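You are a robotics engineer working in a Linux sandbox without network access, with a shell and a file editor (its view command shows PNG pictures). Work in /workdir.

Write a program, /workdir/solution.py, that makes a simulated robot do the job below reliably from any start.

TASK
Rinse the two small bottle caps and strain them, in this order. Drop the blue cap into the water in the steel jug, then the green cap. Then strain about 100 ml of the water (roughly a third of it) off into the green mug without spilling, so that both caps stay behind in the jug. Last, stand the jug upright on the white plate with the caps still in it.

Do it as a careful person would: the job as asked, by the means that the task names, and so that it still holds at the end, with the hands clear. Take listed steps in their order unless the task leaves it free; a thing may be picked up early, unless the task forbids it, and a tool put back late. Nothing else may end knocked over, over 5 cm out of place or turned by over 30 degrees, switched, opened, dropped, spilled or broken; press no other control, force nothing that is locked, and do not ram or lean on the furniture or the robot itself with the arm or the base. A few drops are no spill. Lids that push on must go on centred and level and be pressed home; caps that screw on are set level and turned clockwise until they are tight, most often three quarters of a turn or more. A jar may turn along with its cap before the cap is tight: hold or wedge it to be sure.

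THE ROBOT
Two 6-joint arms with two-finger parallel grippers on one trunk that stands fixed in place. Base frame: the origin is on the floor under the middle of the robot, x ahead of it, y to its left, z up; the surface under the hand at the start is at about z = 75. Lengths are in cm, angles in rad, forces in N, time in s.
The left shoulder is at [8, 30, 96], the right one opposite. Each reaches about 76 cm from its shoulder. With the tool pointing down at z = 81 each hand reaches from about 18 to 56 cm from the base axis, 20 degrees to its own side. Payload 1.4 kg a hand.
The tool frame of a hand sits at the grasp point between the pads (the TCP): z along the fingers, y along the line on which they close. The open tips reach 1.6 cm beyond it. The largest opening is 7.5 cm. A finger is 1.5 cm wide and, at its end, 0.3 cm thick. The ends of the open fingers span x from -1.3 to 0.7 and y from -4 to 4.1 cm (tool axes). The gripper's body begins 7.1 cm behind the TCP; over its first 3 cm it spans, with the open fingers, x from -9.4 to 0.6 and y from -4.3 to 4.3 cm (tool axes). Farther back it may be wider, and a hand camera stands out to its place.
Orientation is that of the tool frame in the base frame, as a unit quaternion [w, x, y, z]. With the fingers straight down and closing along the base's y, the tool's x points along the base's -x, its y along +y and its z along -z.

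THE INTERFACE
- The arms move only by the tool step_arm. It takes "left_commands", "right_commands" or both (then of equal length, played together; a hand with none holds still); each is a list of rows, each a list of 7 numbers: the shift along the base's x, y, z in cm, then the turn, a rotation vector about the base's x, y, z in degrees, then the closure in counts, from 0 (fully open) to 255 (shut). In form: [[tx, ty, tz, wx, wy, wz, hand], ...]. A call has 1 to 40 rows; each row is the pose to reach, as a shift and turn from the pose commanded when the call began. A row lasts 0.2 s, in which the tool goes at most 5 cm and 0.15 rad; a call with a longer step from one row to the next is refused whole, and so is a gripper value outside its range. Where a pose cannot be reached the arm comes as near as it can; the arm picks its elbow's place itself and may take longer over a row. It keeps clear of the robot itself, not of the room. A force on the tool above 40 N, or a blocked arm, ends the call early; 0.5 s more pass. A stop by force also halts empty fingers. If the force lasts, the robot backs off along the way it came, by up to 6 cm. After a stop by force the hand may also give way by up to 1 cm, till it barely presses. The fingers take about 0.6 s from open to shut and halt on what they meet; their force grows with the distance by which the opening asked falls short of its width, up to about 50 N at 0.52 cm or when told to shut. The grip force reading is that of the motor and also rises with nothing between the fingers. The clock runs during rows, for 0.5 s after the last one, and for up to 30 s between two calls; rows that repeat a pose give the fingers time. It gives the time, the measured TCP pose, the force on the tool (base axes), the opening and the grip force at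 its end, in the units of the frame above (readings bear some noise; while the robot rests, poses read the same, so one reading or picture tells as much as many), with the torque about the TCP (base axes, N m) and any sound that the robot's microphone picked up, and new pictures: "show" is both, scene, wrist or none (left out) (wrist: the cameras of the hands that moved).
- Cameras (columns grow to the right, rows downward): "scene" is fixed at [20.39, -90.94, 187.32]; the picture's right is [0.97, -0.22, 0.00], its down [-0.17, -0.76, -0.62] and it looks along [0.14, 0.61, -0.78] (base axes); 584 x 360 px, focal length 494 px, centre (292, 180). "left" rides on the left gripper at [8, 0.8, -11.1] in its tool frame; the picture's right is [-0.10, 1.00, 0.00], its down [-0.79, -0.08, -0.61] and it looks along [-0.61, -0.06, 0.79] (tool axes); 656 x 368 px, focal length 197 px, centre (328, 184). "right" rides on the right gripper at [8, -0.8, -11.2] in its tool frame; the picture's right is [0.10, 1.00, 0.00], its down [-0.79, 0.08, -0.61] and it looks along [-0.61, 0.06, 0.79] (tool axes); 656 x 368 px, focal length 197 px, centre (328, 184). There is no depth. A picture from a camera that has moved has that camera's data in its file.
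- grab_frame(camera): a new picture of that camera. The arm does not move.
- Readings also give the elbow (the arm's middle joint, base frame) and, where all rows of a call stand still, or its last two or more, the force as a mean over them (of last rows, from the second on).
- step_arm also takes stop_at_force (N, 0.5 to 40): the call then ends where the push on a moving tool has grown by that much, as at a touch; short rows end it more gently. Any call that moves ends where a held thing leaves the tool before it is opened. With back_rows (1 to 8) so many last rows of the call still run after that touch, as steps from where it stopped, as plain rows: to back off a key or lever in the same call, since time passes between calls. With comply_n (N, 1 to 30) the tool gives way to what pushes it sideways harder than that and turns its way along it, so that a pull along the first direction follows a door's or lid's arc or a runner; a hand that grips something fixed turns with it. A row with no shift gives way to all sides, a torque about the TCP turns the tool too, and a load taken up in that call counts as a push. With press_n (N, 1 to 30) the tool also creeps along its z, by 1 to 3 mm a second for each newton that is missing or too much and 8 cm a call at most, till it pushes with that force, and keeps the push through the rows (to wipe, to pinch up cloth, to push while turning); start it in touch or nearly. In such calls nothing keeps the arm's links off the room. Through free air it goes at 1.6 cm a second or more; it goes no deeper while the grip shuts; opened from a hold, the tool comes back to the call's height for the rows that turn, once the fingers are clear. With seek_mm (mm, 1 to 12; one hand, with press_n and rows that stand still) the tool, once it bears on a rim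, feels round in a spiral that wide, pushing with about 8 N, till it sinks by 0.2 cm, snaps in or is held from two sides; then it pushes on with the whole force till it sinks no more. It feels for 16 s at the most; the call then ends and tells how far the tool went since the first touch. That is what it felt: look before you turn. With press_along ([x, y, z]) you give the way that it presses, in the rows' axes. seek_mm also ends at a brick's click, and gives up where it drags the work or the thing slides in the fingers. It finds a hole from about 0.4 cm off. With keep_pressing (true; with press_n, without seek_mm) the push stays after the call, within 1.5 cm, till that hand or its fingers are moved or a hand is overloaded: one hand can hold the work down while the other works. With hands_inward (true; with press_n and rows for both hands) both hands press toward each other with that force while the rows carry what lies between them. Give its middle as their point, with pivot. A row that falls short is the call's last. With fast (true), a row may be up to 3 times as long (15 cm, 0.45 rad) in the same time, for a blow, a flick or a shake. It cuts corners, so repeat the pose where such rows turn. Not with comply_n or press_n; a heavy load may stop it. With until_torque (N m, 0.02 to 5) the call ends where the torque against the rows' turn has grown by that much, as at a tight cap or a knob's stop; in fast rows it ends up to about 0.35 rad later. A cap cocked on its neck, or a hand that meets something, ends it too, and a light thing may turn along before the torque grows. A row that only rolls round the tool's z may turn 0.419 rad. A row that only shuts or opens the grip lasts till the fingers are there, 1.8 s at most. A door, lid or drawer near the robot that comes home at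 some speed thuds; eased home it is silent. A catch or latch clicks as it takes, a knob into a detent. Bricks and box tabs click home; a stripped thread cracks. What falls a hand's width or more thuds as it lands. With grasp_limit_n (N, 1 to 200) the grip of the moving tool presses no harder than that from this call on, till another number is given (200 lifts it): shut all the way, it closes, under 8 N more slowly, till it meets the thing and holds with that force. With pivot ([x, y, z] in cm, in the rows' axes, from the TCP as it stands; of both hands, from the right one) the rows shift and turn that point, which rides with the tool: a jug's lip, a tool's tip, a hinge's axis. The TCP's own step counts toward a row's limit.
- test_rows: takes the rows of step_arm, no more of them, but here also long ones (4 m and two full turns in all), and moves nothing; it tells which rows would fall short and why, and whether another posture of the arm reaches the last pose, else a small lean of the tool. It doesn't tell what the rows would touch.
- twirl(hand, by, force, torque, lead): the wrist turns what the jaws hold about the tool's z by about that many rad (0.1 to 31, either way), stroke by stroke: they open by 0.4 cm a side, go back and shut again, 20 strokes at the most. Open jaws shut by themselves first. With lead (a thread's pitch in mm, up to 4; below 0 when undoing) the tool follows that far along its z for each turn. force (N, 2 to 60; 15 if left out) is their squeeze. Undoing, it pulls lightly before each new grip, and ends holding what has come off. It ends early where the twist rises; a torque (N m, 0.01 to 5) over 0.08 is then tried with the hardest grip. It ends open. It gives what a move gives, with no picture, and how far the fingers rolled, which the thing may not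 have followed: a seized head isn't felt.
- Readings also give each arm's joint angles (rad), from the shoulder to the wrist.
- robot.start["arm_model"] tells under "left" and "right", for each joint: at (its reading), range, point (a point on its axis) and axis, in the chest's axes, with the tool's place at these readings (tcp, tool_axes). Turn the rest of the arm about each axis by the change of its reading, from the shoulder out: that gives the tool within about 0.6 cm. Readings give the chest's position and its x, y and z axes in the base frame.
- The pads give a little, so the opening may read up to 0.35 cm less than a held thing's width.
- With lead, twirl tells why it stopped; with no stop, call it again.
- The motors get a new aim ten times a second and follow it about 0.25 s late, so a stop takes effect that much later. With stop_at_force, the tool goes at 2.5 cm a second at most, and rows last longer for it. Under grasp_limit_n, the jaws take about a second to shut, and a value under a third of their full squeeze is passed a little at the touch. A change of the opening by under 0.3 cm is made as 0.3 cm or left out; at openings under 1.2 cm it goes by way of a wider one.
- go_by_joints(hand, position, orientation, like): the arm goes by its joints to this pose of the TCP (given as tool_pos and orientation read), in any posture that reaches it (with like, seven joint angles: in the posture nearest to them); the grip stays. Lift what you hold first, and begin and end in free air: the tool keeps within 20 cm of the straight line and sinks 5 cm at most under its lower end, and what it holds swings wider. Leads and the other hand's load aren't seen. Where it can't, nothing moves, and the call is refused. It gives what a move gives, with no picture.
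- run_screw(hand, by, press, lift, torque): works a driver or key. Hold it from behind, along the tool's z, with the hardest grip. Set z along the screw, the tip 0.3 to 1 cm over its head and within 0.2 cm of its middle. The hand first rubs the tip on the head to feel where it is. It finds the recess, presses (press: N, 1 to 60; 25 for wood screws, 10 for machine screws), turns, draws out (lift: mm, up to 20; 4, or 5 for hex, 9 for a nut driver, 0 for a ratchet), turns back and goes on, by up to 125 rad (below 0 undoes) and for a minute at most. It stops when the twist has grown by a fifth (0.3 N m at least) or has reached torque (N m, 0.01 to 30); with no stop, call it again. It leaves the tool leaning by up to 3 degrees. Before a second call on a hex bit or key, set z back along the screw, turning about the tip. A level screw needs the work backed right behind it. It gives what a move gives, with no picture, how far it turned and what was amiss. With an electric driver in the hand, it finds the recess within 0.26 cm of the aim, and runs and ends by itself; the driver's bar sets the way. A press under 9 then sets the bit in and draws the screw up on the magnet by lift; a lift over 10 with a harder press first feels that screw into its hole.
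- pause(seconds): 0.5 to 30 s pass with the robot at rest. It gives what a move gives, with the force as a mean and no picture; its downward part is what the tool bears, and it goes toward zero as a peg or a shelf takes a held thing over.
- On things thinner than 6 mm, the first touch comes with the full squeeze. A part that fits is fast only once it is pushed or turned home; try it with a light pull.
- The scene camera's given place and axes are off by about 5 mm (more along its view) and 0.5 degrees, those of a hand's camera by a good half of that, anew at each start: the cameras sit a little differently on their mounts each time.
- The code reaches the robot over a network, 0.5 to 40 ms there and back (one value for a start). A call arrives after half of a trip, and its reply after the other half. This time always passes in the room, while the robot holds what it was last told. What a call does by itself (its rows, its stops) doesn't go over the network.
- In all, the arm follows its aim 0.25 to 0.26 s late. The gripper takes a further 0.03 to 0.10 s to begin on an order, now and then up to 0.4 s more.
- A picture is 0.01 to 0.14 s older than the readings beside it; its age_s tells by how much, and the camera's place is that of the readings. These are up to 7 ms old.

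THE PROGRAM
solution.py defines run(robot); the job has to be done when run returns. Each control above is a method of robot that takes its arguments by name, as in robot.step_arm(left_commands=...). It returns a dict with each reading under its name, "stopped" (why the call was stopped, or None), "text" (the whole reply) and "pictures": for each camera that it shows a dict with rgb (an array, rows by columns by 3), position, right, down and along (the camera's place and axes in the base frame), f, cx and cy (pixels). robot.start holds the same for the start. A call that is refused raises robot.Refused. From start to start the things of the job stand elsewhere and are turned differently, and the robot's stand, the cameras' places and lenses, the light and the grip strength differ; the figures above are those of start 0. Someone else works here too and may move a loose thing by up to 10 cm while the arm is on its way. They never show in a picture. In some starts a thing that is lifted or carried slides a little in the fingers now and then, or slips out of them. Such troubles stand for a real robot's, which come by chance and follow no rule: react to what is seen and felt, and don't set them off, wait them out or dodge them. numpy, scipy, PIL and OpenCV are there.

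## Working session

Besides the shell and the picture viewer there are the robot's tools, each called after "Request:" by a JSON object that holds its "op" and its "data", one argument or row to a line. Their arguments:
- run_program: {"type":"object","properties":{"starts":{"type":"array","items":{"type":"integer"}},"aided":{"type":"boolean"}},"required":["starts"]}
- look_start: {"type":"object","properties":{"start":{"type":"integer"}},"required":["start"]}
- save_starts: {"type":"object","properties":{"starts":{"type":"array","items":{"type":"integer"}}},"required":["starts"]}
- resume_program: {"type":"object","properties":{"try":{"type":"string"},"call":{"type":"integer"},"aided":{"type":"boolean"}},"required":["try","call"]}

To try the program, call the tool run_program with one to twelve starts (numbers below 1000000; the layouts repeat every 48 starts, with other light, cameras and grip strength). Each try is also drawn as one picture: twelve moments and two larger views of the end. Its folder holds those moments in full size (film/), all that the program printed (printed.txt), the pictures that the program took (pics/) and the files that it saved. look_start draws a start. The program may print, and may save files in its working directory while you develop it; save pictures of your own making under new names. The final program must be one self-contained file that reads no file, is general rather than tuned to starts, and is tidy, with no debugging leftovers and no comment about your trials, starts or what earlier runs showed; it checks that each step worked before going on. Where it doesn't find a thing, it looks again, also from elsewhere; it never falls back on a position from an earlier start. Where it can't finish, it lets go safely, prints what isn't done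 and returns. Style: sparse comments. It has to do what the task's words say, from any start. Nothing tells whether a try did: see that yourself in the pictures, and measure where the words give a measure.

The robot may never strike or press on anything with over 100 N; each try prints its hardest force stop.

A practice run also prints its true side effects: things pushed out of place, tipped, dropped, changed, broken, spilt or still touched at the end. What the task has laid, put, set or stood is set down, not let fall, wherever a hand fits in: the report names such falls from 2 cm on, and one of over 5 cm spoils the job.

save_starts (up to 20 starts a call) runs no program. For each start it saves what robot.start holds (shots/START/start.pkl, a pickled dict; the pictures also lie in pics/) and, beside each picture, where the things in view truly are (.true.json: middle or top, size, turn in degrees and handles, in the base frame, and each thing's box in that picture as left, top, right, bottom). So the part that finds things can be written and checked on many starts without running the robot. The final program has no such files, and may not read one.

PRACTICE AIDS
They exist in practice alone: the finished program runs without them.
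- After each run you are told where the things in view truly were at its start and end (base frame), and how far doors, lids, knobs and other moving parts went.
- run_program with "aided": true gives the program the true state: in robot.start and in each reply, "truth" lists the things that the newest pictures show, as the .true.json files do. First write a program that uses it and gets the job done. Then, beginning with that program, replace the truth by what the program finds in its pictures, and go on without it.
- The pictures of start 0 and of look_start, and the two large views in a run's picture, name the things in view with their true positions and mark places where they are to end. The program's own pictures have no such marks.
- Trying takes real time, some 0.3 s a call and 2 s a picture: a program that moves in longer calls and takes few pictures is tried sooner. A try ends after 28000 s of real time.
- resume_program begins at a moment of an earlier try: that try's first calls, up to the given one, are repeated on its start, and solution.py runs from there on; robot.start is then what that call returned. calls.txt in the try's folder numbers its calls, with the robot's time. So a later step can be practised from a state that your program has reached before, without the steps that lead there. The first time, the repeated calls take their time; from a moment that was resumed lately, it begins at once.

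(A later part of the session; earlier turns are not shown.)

```bash
cd /workdir; ls; wc -l dev/p*.py dev/xdev.py; cat dev/p0_geom.py dev/p1_cal.py
```

```text
dev
dev_bak_020
dev_bak_021
dev_bak_030
dev_bak_031
dev_bak_035
pics
runs
shots
solution.py
start0
  193 dev/p0_geom.py
  267 dev/p1_cal.py
  138 dev/p2_plan.py
  211 dev/p3_see.py
  261 dev/p4_arm.py
  163 dev/p5_cell.py
  152 dev/p6_caps.py
  451 dev/p7_jug.py
   39 dev/p8_run.py
   31 dev/plan_test.py
  324 dev/xdev.py
 2230 total
import copy
from collections import namedtuple

import cv2
import numpy as np
from numpy.lib.stride_tricks import sliding_window_view
from scipy.optimize import least_squares
from scipy.spatial.transform import Rotation

TABLE = 75.0
UP = np.array([0.0, 0.0, 1.0])
rad = np.radians


# ---------------------------------------------------------------- geometry

def rot(vec):
    return cv2.Rodrigues(np.asarray(vec, float))[0]


def rotvec(R):
    return Rotation.from_matrix(R).as_rotvec()


def unit(v):
    v = np.asarray(v, float)
    return v / np.linalg.norm(v)


def frame(R, p):
    T = np.eye(4)
    T[:3, :3], T[:3, 3] = R, p
    return T


def inverse(T):
    return frame(T[:3, :3].T, -T[:3, :3].T @ T[:3, 3])


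def apply(T, points):
    return np.asarray(points, float) @ T[:3, :3].T + T[:3, 3]


def shifted(T, by):
    return frame(T[:3, :3], T[:3, 3] + by)


def turned(T, vec, pivot):
    R = rot(vec)
    return frame(R @ T[:3, :3], pivot + R @ (T[:3, 3] - pivot))


def nudged(T, x, pivot):
    return shifted(turned(T, x[3:], pivot), x[:3])


def offset(A, B):
    """The shift and the turn from one pose to another."""
    return np.r_[B[:3, 3] - A[:3, 3], rotvec(B[:3, :3] @ A[:3, :3].T)]


def gap(A, B):
    """Distance and angle between two poses."""
    return np.linalg.norm(offset(A, B).reshape(2, 3), axis=1)


def between(A, B, step, turn):
    """Poses along the straight way from A to B, without A."""
    n = int(max(gap(A, B) / [step, turn])) + 1
    return [nudged(A, x, A[:3, 3]) for x in np.linspace(0, offset(A, B), n + 1)[1:]]


def wrap(a):
    return (a + np.pi) % (2 * np.pi) - np.pi


def heading(a):
    return np.array([np.cos(a), np.sin(a), 0.0])


def bearing(v):
    return np.arctan2(v[1], v[0])


def standing(xy, yaw=0.0, lift=0.0):
    return frame(rot(UP * yaw), [xy[0], xy[1], TABLE + lift])


def tool_pose(pos, azimuth, lean):
    """Fingers leaning from straight down toward the azimuth, with the camera trailing."""
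    z = heading(azimuth) * np.sin(lean) - UP * np.cos(lean)
    y = heading(azimuth + np.pi / 2)
    return frame(np.column_stack([np.cross(y, z), y, z]), pos)


def tips_at(pos, azimuth, lean):
    T = tool_pose(pos, azimuth, lean)
    return shifted(T, -1.6 * T[:3, 2])


def ring(radius, z, n=48):
    a = np.arange(n) * 2 * np.pi / n
    return np.column_stack([radius * np.cos(a), radius * np.sin(a), np.full(n, z)])


def blur(a, sigma):
    return cv2.GaussianBlur(a, (0, 0), sigma)


class Kinematics:
    """Six joints: a yaw, three parallel pitches, a wrist yaw and a roll."""
    JOINTS = [0, 1, 3, 4, 5, 6]

    def __init__(self, model, chest):
        J = self.JOINTS
        self.at = np.array(model["at"])[J]
        self.range = np.array(model["range"])[J]
        self.point = P = np.array(model["point"])[J] + chest
        self.axis = A = np.array([unit(model["axis"][j]) for j in J])
        axes = Rotation.from_matrix(np.array(model["tool_axes"]).T).as_matrix()
        self.home = frame(axes, np.array(model["tcp"]) + chest)
        self.base = P[0] * [1, 1, 0]
        out = np.cross(A[1], UP)
        self.yaw0 = bearing(out)
        wrist = P[5] + A[5] * ((P[4] - P[5]) @ A[5])
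        flat = [np.array([(p - self.base) @ out, p[2]]) for p in (P[1], P[2], P[3], wrist)]
        links = np.diff(flat, axis=0)
        self.shoulder = flat[0]
        self.length = np.linalg.norm(links, axis=1)
        self.slope0 = np.arctan2(links[:, 1], links[:, 0])
        self.wrist = apply(inverse(self.home), wrist)
        self.swing0 = np.arcsin(axes[:, 2] @ A[1])
        self.swing_sign = np.sign(np.cross(A[4], axes[:, 2]) @ A[1])
        self.roll_sign = np.sign(A[5] @ axes[:, 2])

    def chain(self, q):
        T, out = np.eye(4), []
        for p, a, d in zip(self.point, self.axis, q - self.at):
            R = rot(a * d)
            T = T @ frame(R, p - R @ p)
            out.append(T)
        return out

    def fk(self, q):
        return self.chain(q)[-1] @ self.home

    def ik(self, T):
        """Elbow-up joint angles for a tool pose, or None beyond the reach."""
        z = T[:3, 2]
        w = apply(T, self.wrist) - self.base
        yaw = bearing(w)
        c, s = np.cos(yaw), np.sin(yaw)
        swing = np.arcsin(np.clip(z[1] * c - z[0] * s, -1, 1))
        pitch = wrap(np.arctan2(z[2], z[0] * c + z[1] * s) + np.pi / 2) - np.pi / 2
        a, b, hand = self.length
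        d = np.array([np.hypot(w[0], w[1]) - hand * np.cos(pitch), w[2] - hand * np.sin(pitch)]) - self.shoulder
        cos_bend = (d @ d - a * a - b * b) / (2 * a * b)
        if abs(cos_bend) > 1:
            return None
        bend = np.arccos(cos_bend)
        upper = bearing(d) + np.arctan2(b * np.sin(bend), a + b * cos_bend)
        drop = self.slope0 - [upper, upper - bend, pitch]
        q = self.at + [wrap(yaw - self.yaw0) * self.axis[0, 2], drop[0], drop[1] - drop[0], drop[2] - drop[1],
                       (swing - self.swing0) * self.swing_sign, 0]
        M = self.fk(q)[:3, :3].T @ T[:3, :3]
        q[5] = wrap(q[5] + self.roll_sign * np.arctan2(M[1, 0], M[0, 0]))
        return q

    def within_range(self, T):
        q = self.ik(T)
        return T if q is None or self.margin(q) > 0 else self.fk(np.clip(q, *self.range.T))

    def margin(self, q):
        """Room to the nearest joint stop; a straight elbow counts as one."""
        bend = self.slope0[0] - self.slope0[1] + q[2] - self.at[2]
        return min((q - self.range[:, 0]).min(), (self.range[:, 1] - q).min(), 0.5 * (bend - 0.1))

    def places(self, q):
        """Joint points, joint axes and the tool pose."""
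        chain = self.chain(q)
        return (np.array([apply(T, p) for T, p in zip(chain, self.point)]),
                np.array([T[:3, :3] @ a for T, a in zip(chain, self.axis)]), chain[-1] @ self.home)

    def torques(self, q, load=0.0, load_at=(0, 0, 0)):
        """Rough gravity torques (N m), with a load (kg) at a place in the tool frame."""
        P, A, T = self.places(q)
        masses = [(1.2, (P[1] + P[2]) / 2, 2), (1.0, (P[2] + P[3]) / 2, 3), (0.4, P[3], 3), (0.4, P[4], 4),
                  (0.7, apply(T, [-4, 0, -10]), 6), (load, apply(T, load_at), 6)]
        out = np.zeros(6)
        for kg, c, n in masses:
            r = c - P[:n]
            out[:n] += 0.098 * kg * (r[:, 0] * A[:n, 1] - r[:, 1] * A[:n, 0])
        return out


# ---------------------------------------------------------------- cameras and self-calibration

class View:
    """A picture with the pose of its camera."""

    def __init__(self, picture):
        axes = np.array([picture["right"], picture["down"], picture["along"]]).T
        self.pose = frame(Rotation.from_matrix(axes).as_matrix(), picture["position"])
        self.rgb = np.asarray(picture["rgb"], np.float32)
        self.f, self.centre = picture["f"], np.array([picture["cx"], picture["cy"]]) - 0.5
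        self.free = np.ones(self.rgb.shape[:2], np.uint8)
        self.cache = {}

    @property
    def eye(self):
        return self.pose[:3, 3]

    def pixels(self, points):
        q = (np.asarray(points) - self.eye) @ self.pose[:3, :3]
        return np.where(q[..., 2:] > 0.5, q[..., :2] / np.maximum(q[..., 2:], 0.5) * self.f + self.centre, -1e4)

    def rays(self, pixels):
        """Directions in the camera's own axes."""
        u = (np.asarray(pixels) - self.centre) / self.f
        return np.concatenate([u, np.ones(u.shape[:-1] + (1,))], axis=-1)

    def on_plane(self, pixels, z):
        return hit_plane(self.pose, self.rays(pixels), z)

    def sample(self, image, points):
        """The image's values at a 2-d array of world points; 0 outside the picture."""
        u = self.pixels(points).astype(np.float32)
        return cv2.remap(image, u[..., 0], u[..., 1], cv2.INTER_LINEAR)

    def feature(self, name):
        """Brightness or a hue against the table's colour; NaN where the picture is masked."""
        if not self.cache:
            table = np.dstack([*np.mgrid[28:80:1.0, -45:45:1.0], np.full((52, 90), TABLE)])
            colours = self.sample(self.rgb, table)[self.sample(self.free.astype(np.float32), table) > 0.99]
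            if len(colours) < 50:
                colours = self.rgb.reshape(-1, 3)
            white = np.median(colours[colours[:, 2] >= np.median(colours[:, 2])], axis=0)
            r, g, b = cv2.split(np.log(blur(self.rgb, 0.6) / white + 0.05))
            hues = {"blue": (b - np.maximum(r, g)) / 0.5, "green": (g - np.maximum(r, b)) / 0.3,
                    "pink": np.minimum(r - g, r + 2 * b - 3 * g) / 0.3}
            self.cache = {k: np.clip(1.3 * a - 0.3, 0, 1) for k, a in hues.items()}
            self.cache["light"] = (r + g + b) / 3
            for a in self.cache.values():
                a[self.free == 0] = a[:2] = a[-2:] = a[:, :2] = a[:, -2:] = np.nan
        return self.cache[name]

    def probe(self, name, points):
        u = self.pixels(points).astype(np.float32)
        return cv2.remap(self.feature(name), u[..., 0], u[..., 1], cv2.INTER_LINEAR, borderMode=cv2.BORDER_REPLICATE)

    def outline(self, points, grow=0):
        """Mask of the convex hull of world points."""
        mask = np.zeros(self.rgb.shape[:2], np.uint8)
        u = self.pixels(points)
        u = u[u[:, 0] > -1e4]
        if len(u) > 2:
            hull = cv2.convexHull(np.round(np.clip(u, -5000, 5000)).astype(np.int32))
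            cv2.fillConvexPoly(mask, hull, 1)
            if grow:
                cv2.polylines(mask, [hull], True, 1, 2 * grow)
        return mask

    def hide(self, balls):
        for centre, radius in zip(balls[:, :3], balls[:, 3] + 0.7):
            ray = centre - self.eye
            if np.linalg.norm(ray) > radius and unit(ray) @ self.pose[:3, 2] > 0.3:
                across = unit(np.cross(ray, self.pose[:3, 1]))
                disc = ring(radius, 0, 12) @ [across, np.cross(unit(ray), across), UP]
                self.free &= 1 - self.outline(centre + disc)

    def without(self, things):
        """A copy in which these things are masked."""
        view = copy.copy(self)
        view.free, view.cache = self.free.copy(), {}
        for name, T in things.items():
            for x, radius, height in COLUMNS[name]:
                column = np.vstack([ring(radius, 0, 16), ring(radius, height, 16)]) + [x, 0, 0]
                view.free &= 1 - self.outline(apply(T, column), 2)
        return view


def hit_plane(pose, rays, z):
    d = rays @ pose[:3, :3].T
    return pose[:3, 3] + d * ((z - pose[2, 3]) / np.minimum(d[..., 2:], -1e-3))


class TableMap:
    """The grain of the table top as the scene camera sees it. Hand pictures are located on it."""
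    STEP, ORIGIN, SIZE = 0.2, np.array([8.0, -75.0]), (460, 750)

    def __init__(self, scene):
        i, j = np.indices(self.SIZE)
        self.points = np.dstack([self.ORIGIN[0] + self.STEP * i, self.ORIGIN[1] + self.STEP * j,
                                 np.full(self.SIZE, TABLE)])
        self.grain, self.known = self.texture(scene, scene.pose, 9.0)

    def texture(self, view, pose, reach):
        """Fine detail of the picture laid out on the table, without dark things and hard edges."""
        height = pose[2, 3] - TABLE
        points = apply(view.pose @ inverse(pose), self.points)
        light = np.log(view.rgb @ np.float32([0.25, 0.3, 0.45]) + 4)
        light = view.sample(blur(light, max(0.3, 0.35 * view.f * self.STEP / height)), points)
        ok = view.sample(view.free.astype(np.float32), points) > 0.99
        ok &= np.linalg.norm(self.points[..., :2] - pose[:2, 3], axis=2) < reach * height
        if ok.any():
            ok &= light > np.percentile(light[ok], 70) - 0.7
        edge = np.hypot(*np.gradient(blur(light, 1.2))) > 0.035
        w = (cv2.dilate((edge | ~ok).astype(np.uint8), np.ones((5, 5))) == 0).astype(np.float32)

        def mean(a, sigma):
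            return blur(a * w, sigma) / (blur(w, sigma) + 1e-4)

        detail = mean(light, 1.2) - mean(light, 5)
        return np.clip(detail / (np.sqrt(mean(detail ** 2, 15)) + 1e-3), -2.5, 2.5) * w, w

    def patches(self, view, pose, reach, half, span, stride):
        """Centres of textured patches and their correlation with the map over all shifts up to span."""
        grain, w = self.texture(view, pose, reach)
        size, pad = 2 * half + 1, half + span
        usable = (cv2.blur(w, (size, size)) > 0.45) & (cv2.blur(self.known, (size, size)) > 0.3)
        centres, scores = [], []
        for i, j in np.argwhere(usable[pad:-pad:stride, pad:-pad:stride]) * stride + pad:
            own = np.s_[i - half:i + half + 1, j - half:j + half + 1]
            around = self.grain[i - pad:i + pad + 1, j - pad:j + pad + 1]
            scores.append(cv2.matchTemplate(around, grain[own], cv2.TM_CCORR) / size ** 2)
            centres.append(self.points[own][w[own] > 0].mean(axis=0))
        return np.array(centres), np.array(scores)

    def search(self, view, pivot, spread):
        """Coarse camera pose: the one for which most patches agree with the map."""
        pose, span = view.pose, 35
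        centres, scores = self.patches(view, pose, 2.0, 20, span, 20)
        if len(centres) < 4:
            return pose
        scores = np.array([np.maximum(blur(s, 1.5), 0) ** 2 for s in scores])

        def merit(X):
            R = Rotation.from_rotvec(X[:, 3:]).as_matrix()
            eye = (pivot + R @ (pose[:3, 3] - pivot) + X[:, :3])[:, None]
            d = (centres - pose[:3, 3]) @ R.transpose(0, 2, 1)
            hits = eye + d * (TABLE - eye[..., 2:]) / np.minimum(d[..., 2:], -1e-3)
            k = np.clip(np.round((hits - centres) / self.STEP) + span, 0, 2 * span).astype(int)
            return scores[np.arange(len(centres)), k[..., 0], k[..., 1]].sum(axis=1)

        dice = np.random.default_rng(0)
        X = dice.normal(size=(20000, 6)) * spread
        for scale in (0.3, 0.2, 0.1, 0.05):
            X = X[np.argsort(-merit(X))[:100]]
            X = np.vstack([X, np.repeat(X, 30, axis=0) + dice.normal(size=(3000, 6)) * spread * scale])
        return nudged(pose, X[np.argmax(merit(X))], pivot)

    def locate(self, view, pivot, doubt):
        """Corrects view.pose; doubt is its error (cm, rad). Gives matched rays and table points, or None."""
        spread = np.repeat(doubt, 3)
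        pose = self.search(view, pivot, spread)
        x = np.r_[apply(pose @ inverse(view.pose), pivot) - pivot, rotvec(pose[:3, :3] @ view.pose[:3, :3].T)]
        for span in (8, 4):
            centres, scores = self.patches(view, pose, 2.5, 15, span, 12)
            found = [(c, peak(s)) for c, s in zip(centres, scores)]
            found = [(c, p) for c, p in found if p is not None and p[2] > 0.15]
            if len(found) < 12:
                return None
            seen, peaks = (np.array(a) for a in zip(*found))
            rays = (seen - pose[:3, 3]) @ pose[:3, :3]
            seen[:, :2] += (peaks[:, :2] - span) * self.STEP

            def misses(x):
                return (hit_plane(nudged(view.pose, x, pivot), rays, TABLE) - seen)[:, :2] * peaks[:, 2:] / 0.04

            for scale in (span / 2, 1.0):
                x = least_squares(lambda x: np.r_[misses(x).ravel(), x / spread], x, loss="cauchy", f_scale=scale,
                                  x_scale=spread).x
            pose = nudged(view.pose, x, pivot)
        good = np.linalg.norm(misses(x), axis=1) / peaks[:, 2] * 0.04 < 0.2
        if good.sum() < max(12, 0.2 * len(centres)):
            return None
        view.pose = pose
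        return rays[good], seen[good]


def peak(score):
    """Sub-pixel row, column and height of an inner maximum."""
    i, j = np.unravel_index(np.argmax(score), score.shape)
    if not (0 < i < score.shape[0] - 1 and 0 < j < score.shape[1] - 1):
        return None
    return (i + vertex(*score[i - 1:i + 2, j]), j + vertex(*score[i, j - 1:j + 2]), score[i, j])


def vertex(a, b, c):
    return (c - a) / (2 * (2 * b - a - c) + 1e-9)


class Calibration:
    """Errors of the arms and of the cameras' mounts, fitted to hand pictures located on the table."""
    FLEX = np.array([0.0, 0.001, 0.001, 0.009, 0.009, 0.0])
    PLAY = np.array([-0.0025, -0.001, 0.0, 0.0, -0.0004, -0.0004])
    SLOP = np.array([0.0, 0.0, 0.0, 0.003, 0.0035, 0.0])
    # Per arm: joint offsets, camera shift and turn, shift and tilt of the arm's foot.
    ARM_SPREAD = [0.02] * 3 + [0.04] * 3 + [0.3] * 3 + [0.004] * 3 + [0.25] * 3 + [0.015] * 2
    # The scene camera's shift and turn, further flex, and the two arms.
    SPREAD = np.array([0.6] * 3 + [0.009] * 3 + [0.0007, 0.001, 0.004] + 2 * ARM_SPREAD)
    UNMODELLED = np.array([0.08] * 3 + [0.0025] * 3)

    def __init__(self, kinematics):
        self.kinematics = kinematics
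        self.x = np.zeros(len(self.SPREAD))
        self.shots = []
        self.scene = self.scene_given = self.map = None

    def begin(self, scene):
        self.scene, self.scene_given, self.map = scene, scene.pose, TableMap(scene)

    def own(self, name, x=None):
        x = self.x if x is None else x
        return x[9:26] if name == "left" else x[26:43]

    def bias(self, name, torques, ways, x=None):
        """True joint angles less those read; ways tells in which sense each joint last turned."""
        x = self.x if x is None else x
        flex = self.FLEX + np.r_[0, x[6:9], x[8], 0]
        return self.own(name, x)[:6] + flex * torques + self.SLOP * np.tanh(torques / 0.1) + self.PLAY * ways

    def mount(self, name, given, x=None):
        m = self.own(name, x)[6:12]
        return given @ frame(rot(m[3:]), m[:3])

    def foot(self, name, x=None):
        return nudged(np.eye(4), np.r_[self.own(name, x)[12:], 0], self.kinematics[name].point[0])

    def count(self, name):
        return sum(shot[0] == name for shot in self.shots)

    def doubt(self, name):
        n = self.count(name)
        return (1.2, 0.06) if n == 0 else (0.8, 0.03) if n < 5 else (0.4, 0.015)

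    def add(self, name, state, given_mount, pose, rays, points):
        keep = np.linspace(0, len(rays) - 1, min(len(rays), 50)).astype(int)
        rays, points = rays[keep], points[keep]
        tcp = (pose @ inverse(given_mount))[:3, 3]
        sway = np.array([(hit_plane(nudged(pose, d, tcp), rays, TABLE) - hit_plane(pose, rays, TABLE))[:, :2].ravel()
                         for d in np.diag(self.UNMODELLED)])
        weight = np.linalg.inv(np.linalg.cholesky(sway.T @ sway + 0.15 ** 2 * np.eye(sway.shape[1])))
        self.shots.append((name, state, given_mount, rays, apply(inverse(self.scene.pose), points), weight))

    def misses(self, x):
        scene = nudged(self.scene_given, x[:6], self.scene_given[:3, 3])
        out = [x / self.SPREAD]
        for name, (q, torques, ways), given, rays, scene_rays, weight in self.shots:
            tool = self.foot(name, x) @ self.kinematics[name].fk(q + self.bias(name, torques, ways, x))
            miss = hit_plane(tool @ self.mount(name, given, x), rays, TABLE) - hit_plane(scene, scene_rays, TABLE)
            out.append(weight @ miss[:, :2].ravel())
        return np.concatenate(out)

    def fit(self):
        steps = 3 if len(self.shots) < 12 else 2
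        self.x = least_squares(self.misses, self.x, x_scale=self.SPREAD, max_nfev=steps + 1, loss="soft_l1",
                               f_scale=2).x
        self.scene.pose = nudged(self.scene_given, self.x[:6], self.scene_given[:3, 3])
        self.map = TableMap(self.scene)
```

```bash
cd /workdir; cat dev/p2_plan.py
```

```text
# ---------------------------------------------------------------- shapes and free paths

CAP_SIZE = {"blue": (1.6, 1.3), "green": (1.35, 1.1)}
MUG_RADIUS, MUG_HEIGHT, MUG_BORE, MUG_FLOOR = 3.9, 9.5, 3.55, 0.85
PLATE_RADIUS, PLATE_HEIGHT, PLATE_FLOOR = 9.9, 2.0, 0.6
JUG_HEIGHT, JUG_MOUTH, JUG_FOOT, JUG_SPOUT = 11.0, 3.45, 4.3, 4.4
JUG_WALL, JUG_FLOOR, JUG_KG = 0.1, 0.3, 0.18
# The jug's and the mug's own x points to the handle.
STRAP_WIDTH, EAR_WIDTH = 1.5, 1.4
JUG_LIP = np.array([-JUG_SPOUT, 0, JUG_HEIGHT])
JUG_STRAP = np.array([[3.6, 0, 9.1], [4.5, 0, 9.55], [5.5, 0, 9.7], [6.5, 0, 9.5], [7.3, 0, 8.9], [7.85, 0, 8.0],
                      [8.0, 0, 7.2], [7.8, 0, 6.1], [7.2, 0, 5.0], [6.3, 0, 4.0], [5.3, 0, 3.35], [4.3, 0, 3.05]])
MUG_EAR = np.array([[4.3, 0, 7.9], [5.5, 0, 8.1], [6.7, 0, 7.3], [7.2, 0, 5.9], [6.9, 0, 4.4], [5.9, 0, 3.2],
                    [4.5, 0, 2.5]])
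# Upright cylinders that enclose each thing: offset along its x, radius, height.
COLUMNS = {"jug": [(0, JUG_FOOT, 6), (0, 3.8, JUG_HEIGHT), (-3.4, 1.1, JUG_HEIGHT), (5, 1.1, 9.8), (7, 1.1, 9.6)],
           "mug": [(0, MUG_RADIUS, MUG_HEIGHT), (5, 1.2, 8.7), (6.7, 1.1, 8.3)],
           "plate": [(0, PLATE_RADIUS, PLATE_HEIGHT)],
           "blue": [(0, *CAP_SIZE["blue"])], "green": [(0, *CAP_SIZE["green"])]}


def jug_radius(h):
    return np.maximum(JUG_FOOT - 0.09 * h, JUG_MOUTH)


JUG_SKIN = np.vstack([ring(jug_radius(h), h, 16) for h in (0, 2, 4, 6, 7.5, 9, JUG_HEIGHT)] + [JUG_LIP, JUG_STRAP])


def jug_rim(n):
    """Points on the rim and their outward directions."""
    a = (np.arange(n) + 0.5) * 2 * np.pi / n - np.pi
    a = a - 0.3 * np.sin(a)
    r = JUG_MOUTH - 0.06 + (JUG_SPOUT - JUG_MOUTH - 0.04) * np.exp(-(a / 0.38) ** 2)
    points = np.column_stack([-r * np.cos(a), r * np.sin(a), np.full(n, JUG_HEIGHT - 0.1)])
    out = np.cross(UP, np.roll(points, -1, axis=0) - np.roll(points, 1, axis=0))
    return points, out / np.linalg.norm(out, axis=1, keepdims=True)


def water_kept(J):
    """Millilitres that the jug can hold in this pose. Its narrow spout lets little out before the round rim would."""
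    up = J[2, :3]
    level = (ring(JUG_MOUTH + 0.1, JUG_HEIGHT - 0.1, 180) @ up).min()
    z = np.arange(JUG_FLOOR + 0.025, JUG_HEIGHT, 0.05)
    r = jug_radius(z) - JUG_WALL
    s = np.clip((level - up[2] * z) / (np.hypot(up[0], up[1]) + 1e-4) / r, -1, 1)
    return 0.05 * np.sum(r * r * (np.arccos(-s) + s * np.sqrt(1 - s * s)))


def drooped(angle):
    """The motion of a jug that slides by turning about the pads on its handle, spout downward."""
    return turned(np.eye(4), [0, -angle, 0], np.array([7.4, 0, 8.0]))


def hand_balls(width):
    """Balls (x, y, z, radius) that fill the hand and its camera, in the tool frame."""
    balls = [(x, s * (width / 2 + y), z, r) for s in (-1, 1)
             for x, y, z, r in ((0, 0.1, 0.9, 0.7), (-0.6, 0.2, -0.6, 1.1), (-1.2, 0.5, -2.6, 1.7), (-2.2, 0.9, -5.2, 2.6))]
    balls += [(x, y, -9, 2.3) for x in (-7.4, -4.4, -1.4) for y in (-3, 0, 3)]
    return np.array(balls + [(-4.4, 0, -12.5, 3.6), (3, 0, -12.3, 1.5), (8, 0, -11.3, 2.4)])


def hand_hulls(width):
    """Convex point sets that cover the hand in its own camera's picture."""
    finger = np.array([[0.75, 0, 1.6], [-0.7, 0, 1.6], [-4.7, 0, -4.3], [-6, 0, -7], [0.75, 0, -7], [0.75, 0.3, 1.6],
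                       [0.75, 2.9, -5.0], [0.75, 2.6, -7], [-4.4, 3.6, -4.6], [-5.5, 3.2, -7]]) + [0, width / 2, 0]
    body = np.array([[x, y, z] for x in (-9.4, 0.6) for y in (-4.5, 4.5) for z in (-6.6, -12)])
    return finger, finger * [1, -1, 1], body


def arm_balls(kin, q, width):
    """Balls for a whole arm, in the base frame."""
    P, _, T = kin.places(q)
    hand = hand_balls(width)
    wrist = apply(T, kin.wrist)
    links = np.vstack([np.linspace(P[1], P[2], 5)[2:], np.linspace(P[2], P[3], 6)[1:], wrist,
                       wrist + 4.5 * unit(P[4] - wrist)])
    return np.vstack([np.column_stack([apply(T, hand[:, :3]), hand[:, 3]]),
                      np.column_stack([links, np.full(len(links), 4.2)])])


class Obstacles:
    """Things on the table, the robot's own stand and the other arm."""

    def __init__(self, things, balls):
        self.columns = np.array([[*apply(T, [x, 0, 0])[:2], r, T[2, 3] + h]
                                 for name, T in things.items() for x, r, h in COLUMNS[name]] + [[0, 0, 6, 200]])
        self.balls = balls

    def room(self, balls):
        """Least distance of balls from anything but the table top."""
        P, r, C = balls[:, :3], balls[:, 3], self.columns
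        side = np.linalg.norm(P[:, None, :2] - C[:, :2], axis=2) - C[:, 2]
        over = P[:, 2:] - C[:, 3]
        things = np.hypot(np.maximum(side, 0), np.maximum(over, 0)) + np.minimum(np.maximum(side, over), 0)
        stand = np.maximum.reduce([P[:, 0] - 15, abs(P[:, 1]) - 45, P[:, 2] - 92])
        return min((np.minimum(things.min(axis=1), stand) - r).min(), self.from_arm(balls).min() - 1.5)

    def from_arm(self, balls):
        return np.linalg.norm(balls[:, None, :3] - self.balls[:, :3], axis=2) - self.balls[:, 3] - balls[:, 3:]


def headroom(balls):
    return (balls[:, 2] - balls[:, 3]).min() - TABLE


def route(start, goal, weights, slack, detour, tries=400):
    """Corners of a short path along which slack stays above zero, or no worse than at the nearer end."""
    ends = min(slack(start), 0), min(slack(goal), 0)

    def length(a, b):
        return np.linalg.norm((a - b) * weights)

    def free(a, b):
        steps = np.linspace(a, b, int(length(a, b) / 1.5) + 2)[1:-1]
        for x in steps[np.argsort(np.arange(len(steps)) % 4, kind="stable")]:
            allowed = min(0, ends[0] + 0.15 * length(x, start), ends[1] + 0.15 * length(x, goal))
            if slack(x) < allowed - 0.2:
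                return False
        return True

    if free(start, goal):
        return [start, goal]
    dice = np.random.default_rng(0)
    vias = sorted((detour(dice) for _ in range(tries)), key=lambda v: length(start, v) + length(v, goal))
    for branches in (0, 3):
        trees = [[start]], [[goal]]
        for via in (via for via in vias if slack(via) > 0):
            links = []
            for tree in trees:
                near = tree[:1] + sorted(tree[1:], key=lambda path: length(path[-1], via))[:branches]
                links.append(next((path + [via] for path in near if free(path[-1], via)), None))
                if links[-1]:
                    tree.append(links[-1])
            if all(links):
                return links[0] + links[1][-2::-1]
    return None
```

```bash
cd /workdir; cat dev/p3_see.py
```

```text
# ---------------------------------------------------------------- finding things

# An edge is (feature, full contrast, weight, points, outward directions), in the thing's own frame and as seen from
# the given eyes. The feature is higher inside it. With a negative contrast it is higher outside or on the edge itself;
# with a tuple, on either side.

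def arc(eyes, radius, z, near, n):
    """The part of a circle that faces the eye, or the rest of it."""
    half = np.arccos(np.minimum(radius / (np.hypot(eyes[:, :1], eyes[:, 1:2]) + 1e-6), 0.9))
    a = np.arctan2(eyes[:, 1:2], eyes[:, :1])
    a = a + half * np.linspace(-0.9, 0.9, n) if near else a + np.pi + (np.pi - half) * np.linspace(-0.9, 0.9, n)
    out = np.dstack([np.cos(a), np.sin(a), np.zeros_like(a)])
    return out * radius + UP * z, out


def flanks(eyes, radii, heights):
    half = np.arccos(np.minimum(radii / (np.hypot(eyes[:, :1], eyes[:, 1:2]) + 1e-6), 1))
    a = np.arctan2(eyes[:, 1:2], eyes[:, :1]) + np.hstack([half, -half])
    out = np.dstack([np.cos(a), np.sin(a), np.zeros_like(a)])
    return out * np.tile(radii, 2)[:, None] + UP * np.tile(heights, 2)[:, None], out


def both_sides(points, width):
    sides = np.repeat([[0, 1, 0], [0, -1, 0]], len(points), axis=0)
    return np.vstack([points, points]) + sides * width / 2, sides


def cap_edges(name, eyes):
    radius, height = CAP_SIZE[name]
    return [(name, 1, 1, *arc(eyes, radius, 0, True, 8)), (name, 1, 1, *arc(eyes, radius, height, False, 8))]


def mug_edges(name, eyes):
    heights = np.linspace(1.5, MUG_HEIGHT - 1, 6)
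    return [("green", 1, 1, *flanks(eyes, np.full(6, MUG_RADIUS), heights)),
            ("green", 1, 0.5, *arc(eyes, MUG_RADIUS - 0.2, 0, True, 8)),
            ("green", -1, 1, *arc(eyes, MUG_RADIUS - 0.1, MUG_HEIGHT, True, 12)),
            ("green", 1, 0.4, *both_sides(MUG_EAR[1:6], EAR_WIDTH))]


def plate_edges(name, eyes):
    return [("pink", 1, 0.6, ring(2.4, PLATE_FLOOR, 12), ring(2.5, 0, 12)),
            ("light", (0.25,), 1, ring(PLATE_RADIUS, PLATE_HEIGHT, 36), ring(1, 0, 36))]


def jug_edges(name, eyes):
    return [("light", -0.7, 1, *jug_rim(40)), ("light", (0.5,), 0.25, *both_sides(JUG_STRAP[1:8], STRAP_WIDTH))]


EDGES = {"jug": jug_edges, "mug": mug_edges, "plate": plate_edges, "blue": cap_edges, "green": cap_edges}


def agreement(view, name, poses, reach):
    """How well each pose explains a picture, and the share of its edges that is in sight."""
    R, p = poses[:, :3, :3].transpose(0, 2, 1), poses[:, None, :3, 3]
    eyes = ((view.eye - p) @ poses[:, :3, :3])[:, 0]
    reach = np.maximum(reach, 1.1 * np.linalg.norm(eyes, axis=1) / view.f)[:, None, None]
    score = seen = total = 0
    for feature, contrast, weight, points, out in EDGES[name](name, eyes):
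        inner, outer = (view.probe(feature, (points + side * out * reach) @ R + p) for side in (-1, 1))
        if isinstance(contrast, tuple):
            step = abs(inner - outer) / contrast[0]
        elif contrast < 0:
            step = (inner - np.maximum(outer, view.probe(feature, points @ R + p))) / contrast
        else:
            step = (inner - outer) / contrast
        step = np.tanh(1.5 * step)
        score = score + weight * np.nan_to_num(step).mean(axis=1)
        seen = seen + weight * np.isfinite(step).mean(axis=1)
        total += weight
    return score / total, seen / total


def rating(views, name, poses, reach):
    """The mean agreement over the views that show the thing; it falls where less than one does."""
    score, seen = np.sum([agreement(view, name, poses, reach) for view in views], axis=0)
    return score / np.maximum(seen, 0.8)


def upright(X):
    poses = np.tile(np.eye(4), (len(X), 1, 1))
    poses[:, :3, :3] = Rotation.from_rotvec(X[:, 3:] * UP).as_matrix()
    poses[:, :3, 3] = X[:, :3]
    return poses


def grid(*axes):
    return np.stack(np.meshgrid(*axes, indexing="ij"), axis=-1).reshape(-1, len(axes))


def find(views, name, around=None, span=12.0, yaw=None):
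    """The best standing pose of a thing and its rating, anywhere on the table or around a place."""
    step = 0.55 if name == "jug" else 0.7 if name in CAP_SIZE else 1.0
    low, high = ((16, -55), (92, 58)) if around is None else (around[:2] - span, around[:2] + span + 0.01)
    X = grid(np.arange(low[0], high[0], step), np.arange(low[1], high[1], step), [TABLE], [yaw or 0.0])
    reach = 0.8 * step
    X = X[np.argsort(-rating(views, name, upright(X), reach))[:150]]
    turn = rad(15) * (name in ("jug", "mug") and yaw is None)
    if turn:
        X = (X[:, None] + grid([0], [0], [0], np.arange(24) * turn)).reshape(-1, 4)
    for keep in (100, 30, 10, 3, 2, 1):
        X = X[np.argsort(-rating(views, name, upright(X), reach))[:keep]]
        step, turn, reach = step * 0.5, turn * 0.55, max(reach * 0.6, 0.2)
        around = np.array([-1, 0, 1])
        X = (X[:, None] + grid(around * step, around * step, [0], around * turn if turn else [0])).reshape(-1, 4)
    poses = upright(X)
    best = poses[np.argmax(rating(views, name, poses, reach))]
    return best, rating(views, name, best[None], 0.6 if name == "plate" else 0.4)[0]


def find_near(views, name, T):
    """The best pose close to T with the same heading, its rating, and the share of the thing that is hidden."""
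    T, score = find(views, name, T[:3, 3], 0.5, bearing(T[:3, 0]))
    return T, score, max(1 - sum(agreement(view, name, T[None], 0.4)[1][0] for view in views) / 0.8, 0)


EAR_HEADINGS = rad(np.arange(0, 360, 5))


def ear_votes(view, T):
    """For each heading, how green the picture is where the mug's handle would show beside its body."""
    body = np.vstack([ring(MUG_RADIUS + 0.4, 0), ring(MUG_RADIUS + 0.2, MUG_HEIGHT)])
    shown = np.float32(view.free > view.outline(apply(T, body)))
    ear = np.linspace(MUG_EAR[:-1], MUG_EAR[1:], 3, endpoint=False).reshape(-1, 3)
    ears = np.array([apply(standing(T[:3, 3], yaw), ear) for yaw in EAR_HEADINGS])
    return view.sample(np.nan_to_num(view.feature("green") - 0.25) * shown, ears).mean(axis=1)


def jug_droop(view, expected):
    """The droop that explains where the holding hand's camera, placed in the jug's frame, sees the foot; or NaN."""
    angles = expected + rad(np.arange(-7, 17, 0.2))
    foot = np.array([heading(a) * JUG_FOOT for a in np.linspace(-1, 1, 61)])
    strip = view.sample(np.log(view.rgb + 10), np.array([apply(drooped(a), foot) for a in angles]))
    edge = np.tanh(np.linalg.norm(np.gradient(blur(strip, 1.0), axis=0), axis=2) / 0.1).mean(axis=1)
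    k = np.argmax((edge - 0.6 * abs(angles - expected))[:-16])
    if edge[k] < np.median(edge) + 0.12:
        return np.nan
    # The foot is bevelled, and only its outer side looks the same in any light.
    fall = np.maximum(-np.gradient(edge), 0)[k:k + 16] * (edge[k:k + 16] < 0.75 * edge[k])
    return np.average(angles[k:k + 16], weights=fall ** 2 + 1e-9)


def through_mouth(view, T, radius, height, points):
    """Whether points inside a vessel, given in its frame, can be seen through its mouth."""
    eye = apply(inverse(T), view.eye)
    at_rim = points + (eye - points) * (height - points[..., 2:]) / (eye[2] - points[..., 2:])
    inside = np.hypot(at_rim[..., 0], at_rim[..., 1]) < radius - 0.3
    return inside & (view.sample(view.free, apply(T, points)) > 0)


def fit_bore(view, T):
    """The mug's pose, shifted a little so that the inner edge of its rim matches this one picture."""
    points, out = ring(MUG_BORE, MUG_HEIGHT, 90), ring(1, 0, 90)
    grey = np.where(view.free, blur(view.rgb.mean(axis=2), 0.7), np.float32("nan"))
    for reach in (0.5, 0.3, 0.2):
        offsets = np.arange(-reach, reach + 0.01, 0.02)
        across = apply(T, points[:, None] + out[:, None] * offsets[:, None])
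        slope = np.nan_to_num(np.gradient(blur(view.sample(grey, across), 1.0), axis=1))
        seen, weight = offsets[np.argmax(slope, axis=1)], np.clip(20 * slope.max(axis=1), 0, 16)
        x = least_squares(lambda x: np.r_[np.arcsinh((out[:, :2] @ x - seen) * weight), x / 0.4], np.zeros(2)).x
        T = shifted(T, T[:3, :2] @ x)
    return T


MUG_LEVELS = np.arange(1.0, 5.1, 0.05)


def blue_steps(view, T):
    """For each level, how much bluer the mug's far wall is below it than above; NaN where it is out of sight."""
    T, half = fit_bore(view, T), 14
    heights = MUG_LEVELS[0] + 0.05 * np.arange(-half, len(MUG_LEVELS) + half)
    around = bearing(apply(inverse(T), view.eye)) + np.pi + np.linspace(-1, 1, 41)
    wall = np.array([heading(a) * MUG_BORE for a in around]) + heights[:, None, None] * UP
    r, _, b = cv2.split(view.sample(np.log(view.rgb + 8), apply(T, wall)))
    tint = np.where(through_mouth(view, T, MUG_BORE, MUG_HEIGHT, wall), cv2.blur(b - r, (5, 1)), np.nan)
    kernel = np.clip(np.arange(half, -half - 1, -1) / 5, -1, 1)
    steps = sliding_window_view(tint, len(kernel), axis=0) @ kernel / kernel[:half].sum()
    return np.array([np.nanmedian(row) if np.isfinite(row).sum() >= 10 else np.nan for row in steps])


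def mug_water(curves):
    """The millilitres that blue steps from several pictures show, 0 if there is no water line, or None if in doubt."""
    counts = np.isfinite(curves).sum(axis=0)
    steps = np.nansum(curves, axis=0) / np.sqrt(np.maximum(counts, 1))
    k = np.argmax(steps)
    near = abs(MUG_LEVELS - MUG_LEVELS[k]) < 0.9
    if steps[k] < 0.06:
        return 0.0 if counts[8:].min() > 2 else None
    if steps[~near].max() > 0.7 * steps[k] or counts[max(k - 4, 0)] < min(len(curves), 2):
        return None
    level = np.average(MUG_LEVELS[near], weights=np.maximum(steps[near] - 0.7 * steps[k], 0))
    return np.pi * MUG_BORE ** 2 * (level - MUG_FLOOR)


def shows_inside(view, J, name):
    """How plainly the jug's floor shows a dark disc with the tint of a cap; from 2 on it is one."""
    points = grid(np.arange(-4, 4, 0.1), np.arange(-4, 4, 0.1), [2.5]).reshape(80, 80, 3)
    seen = through_mouth(view, J, JUG_MOUTH - JUG_WALL, JUG_HEIGHT, points)
    seen &= np.linalg.norm(points[..., :2], axis=2) < 3.9
    colours = view.sample(np.log(blur(view.rgb, 1.0) + 8), apply(J, points)) * seen[..., None]
    radius = np.linalg.norm(points[20:61, 20:61, :2], axis=2) / CAP_SIZE[name][0]
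    means, shares = [], []
    for zone in (radius < 0.7, (radius > 1) & (radius < 1.25)):
        kernel = np.float32(zone / zone.sum())
        shares.append(cv2.filter2D(np.float32(seen), -1, kernel, borderType=cv2.BORDER_CONSTANT))
        means.append(cv2.filter2D(colours, -1, kernel, borderType=cv2.BORDER_CONSTANT) / (shares[-1][..., None] + 1e-3))
    r, g, b = cv2.split(means[0] - means[1])
    tint = b - g if name == "blue" else 2 * g - r - b
    return np.max(np.minimum(tint / 0.015, -g / 0.04) * (shares[0] > 0.7) * (shares[1] > 0.4))
```

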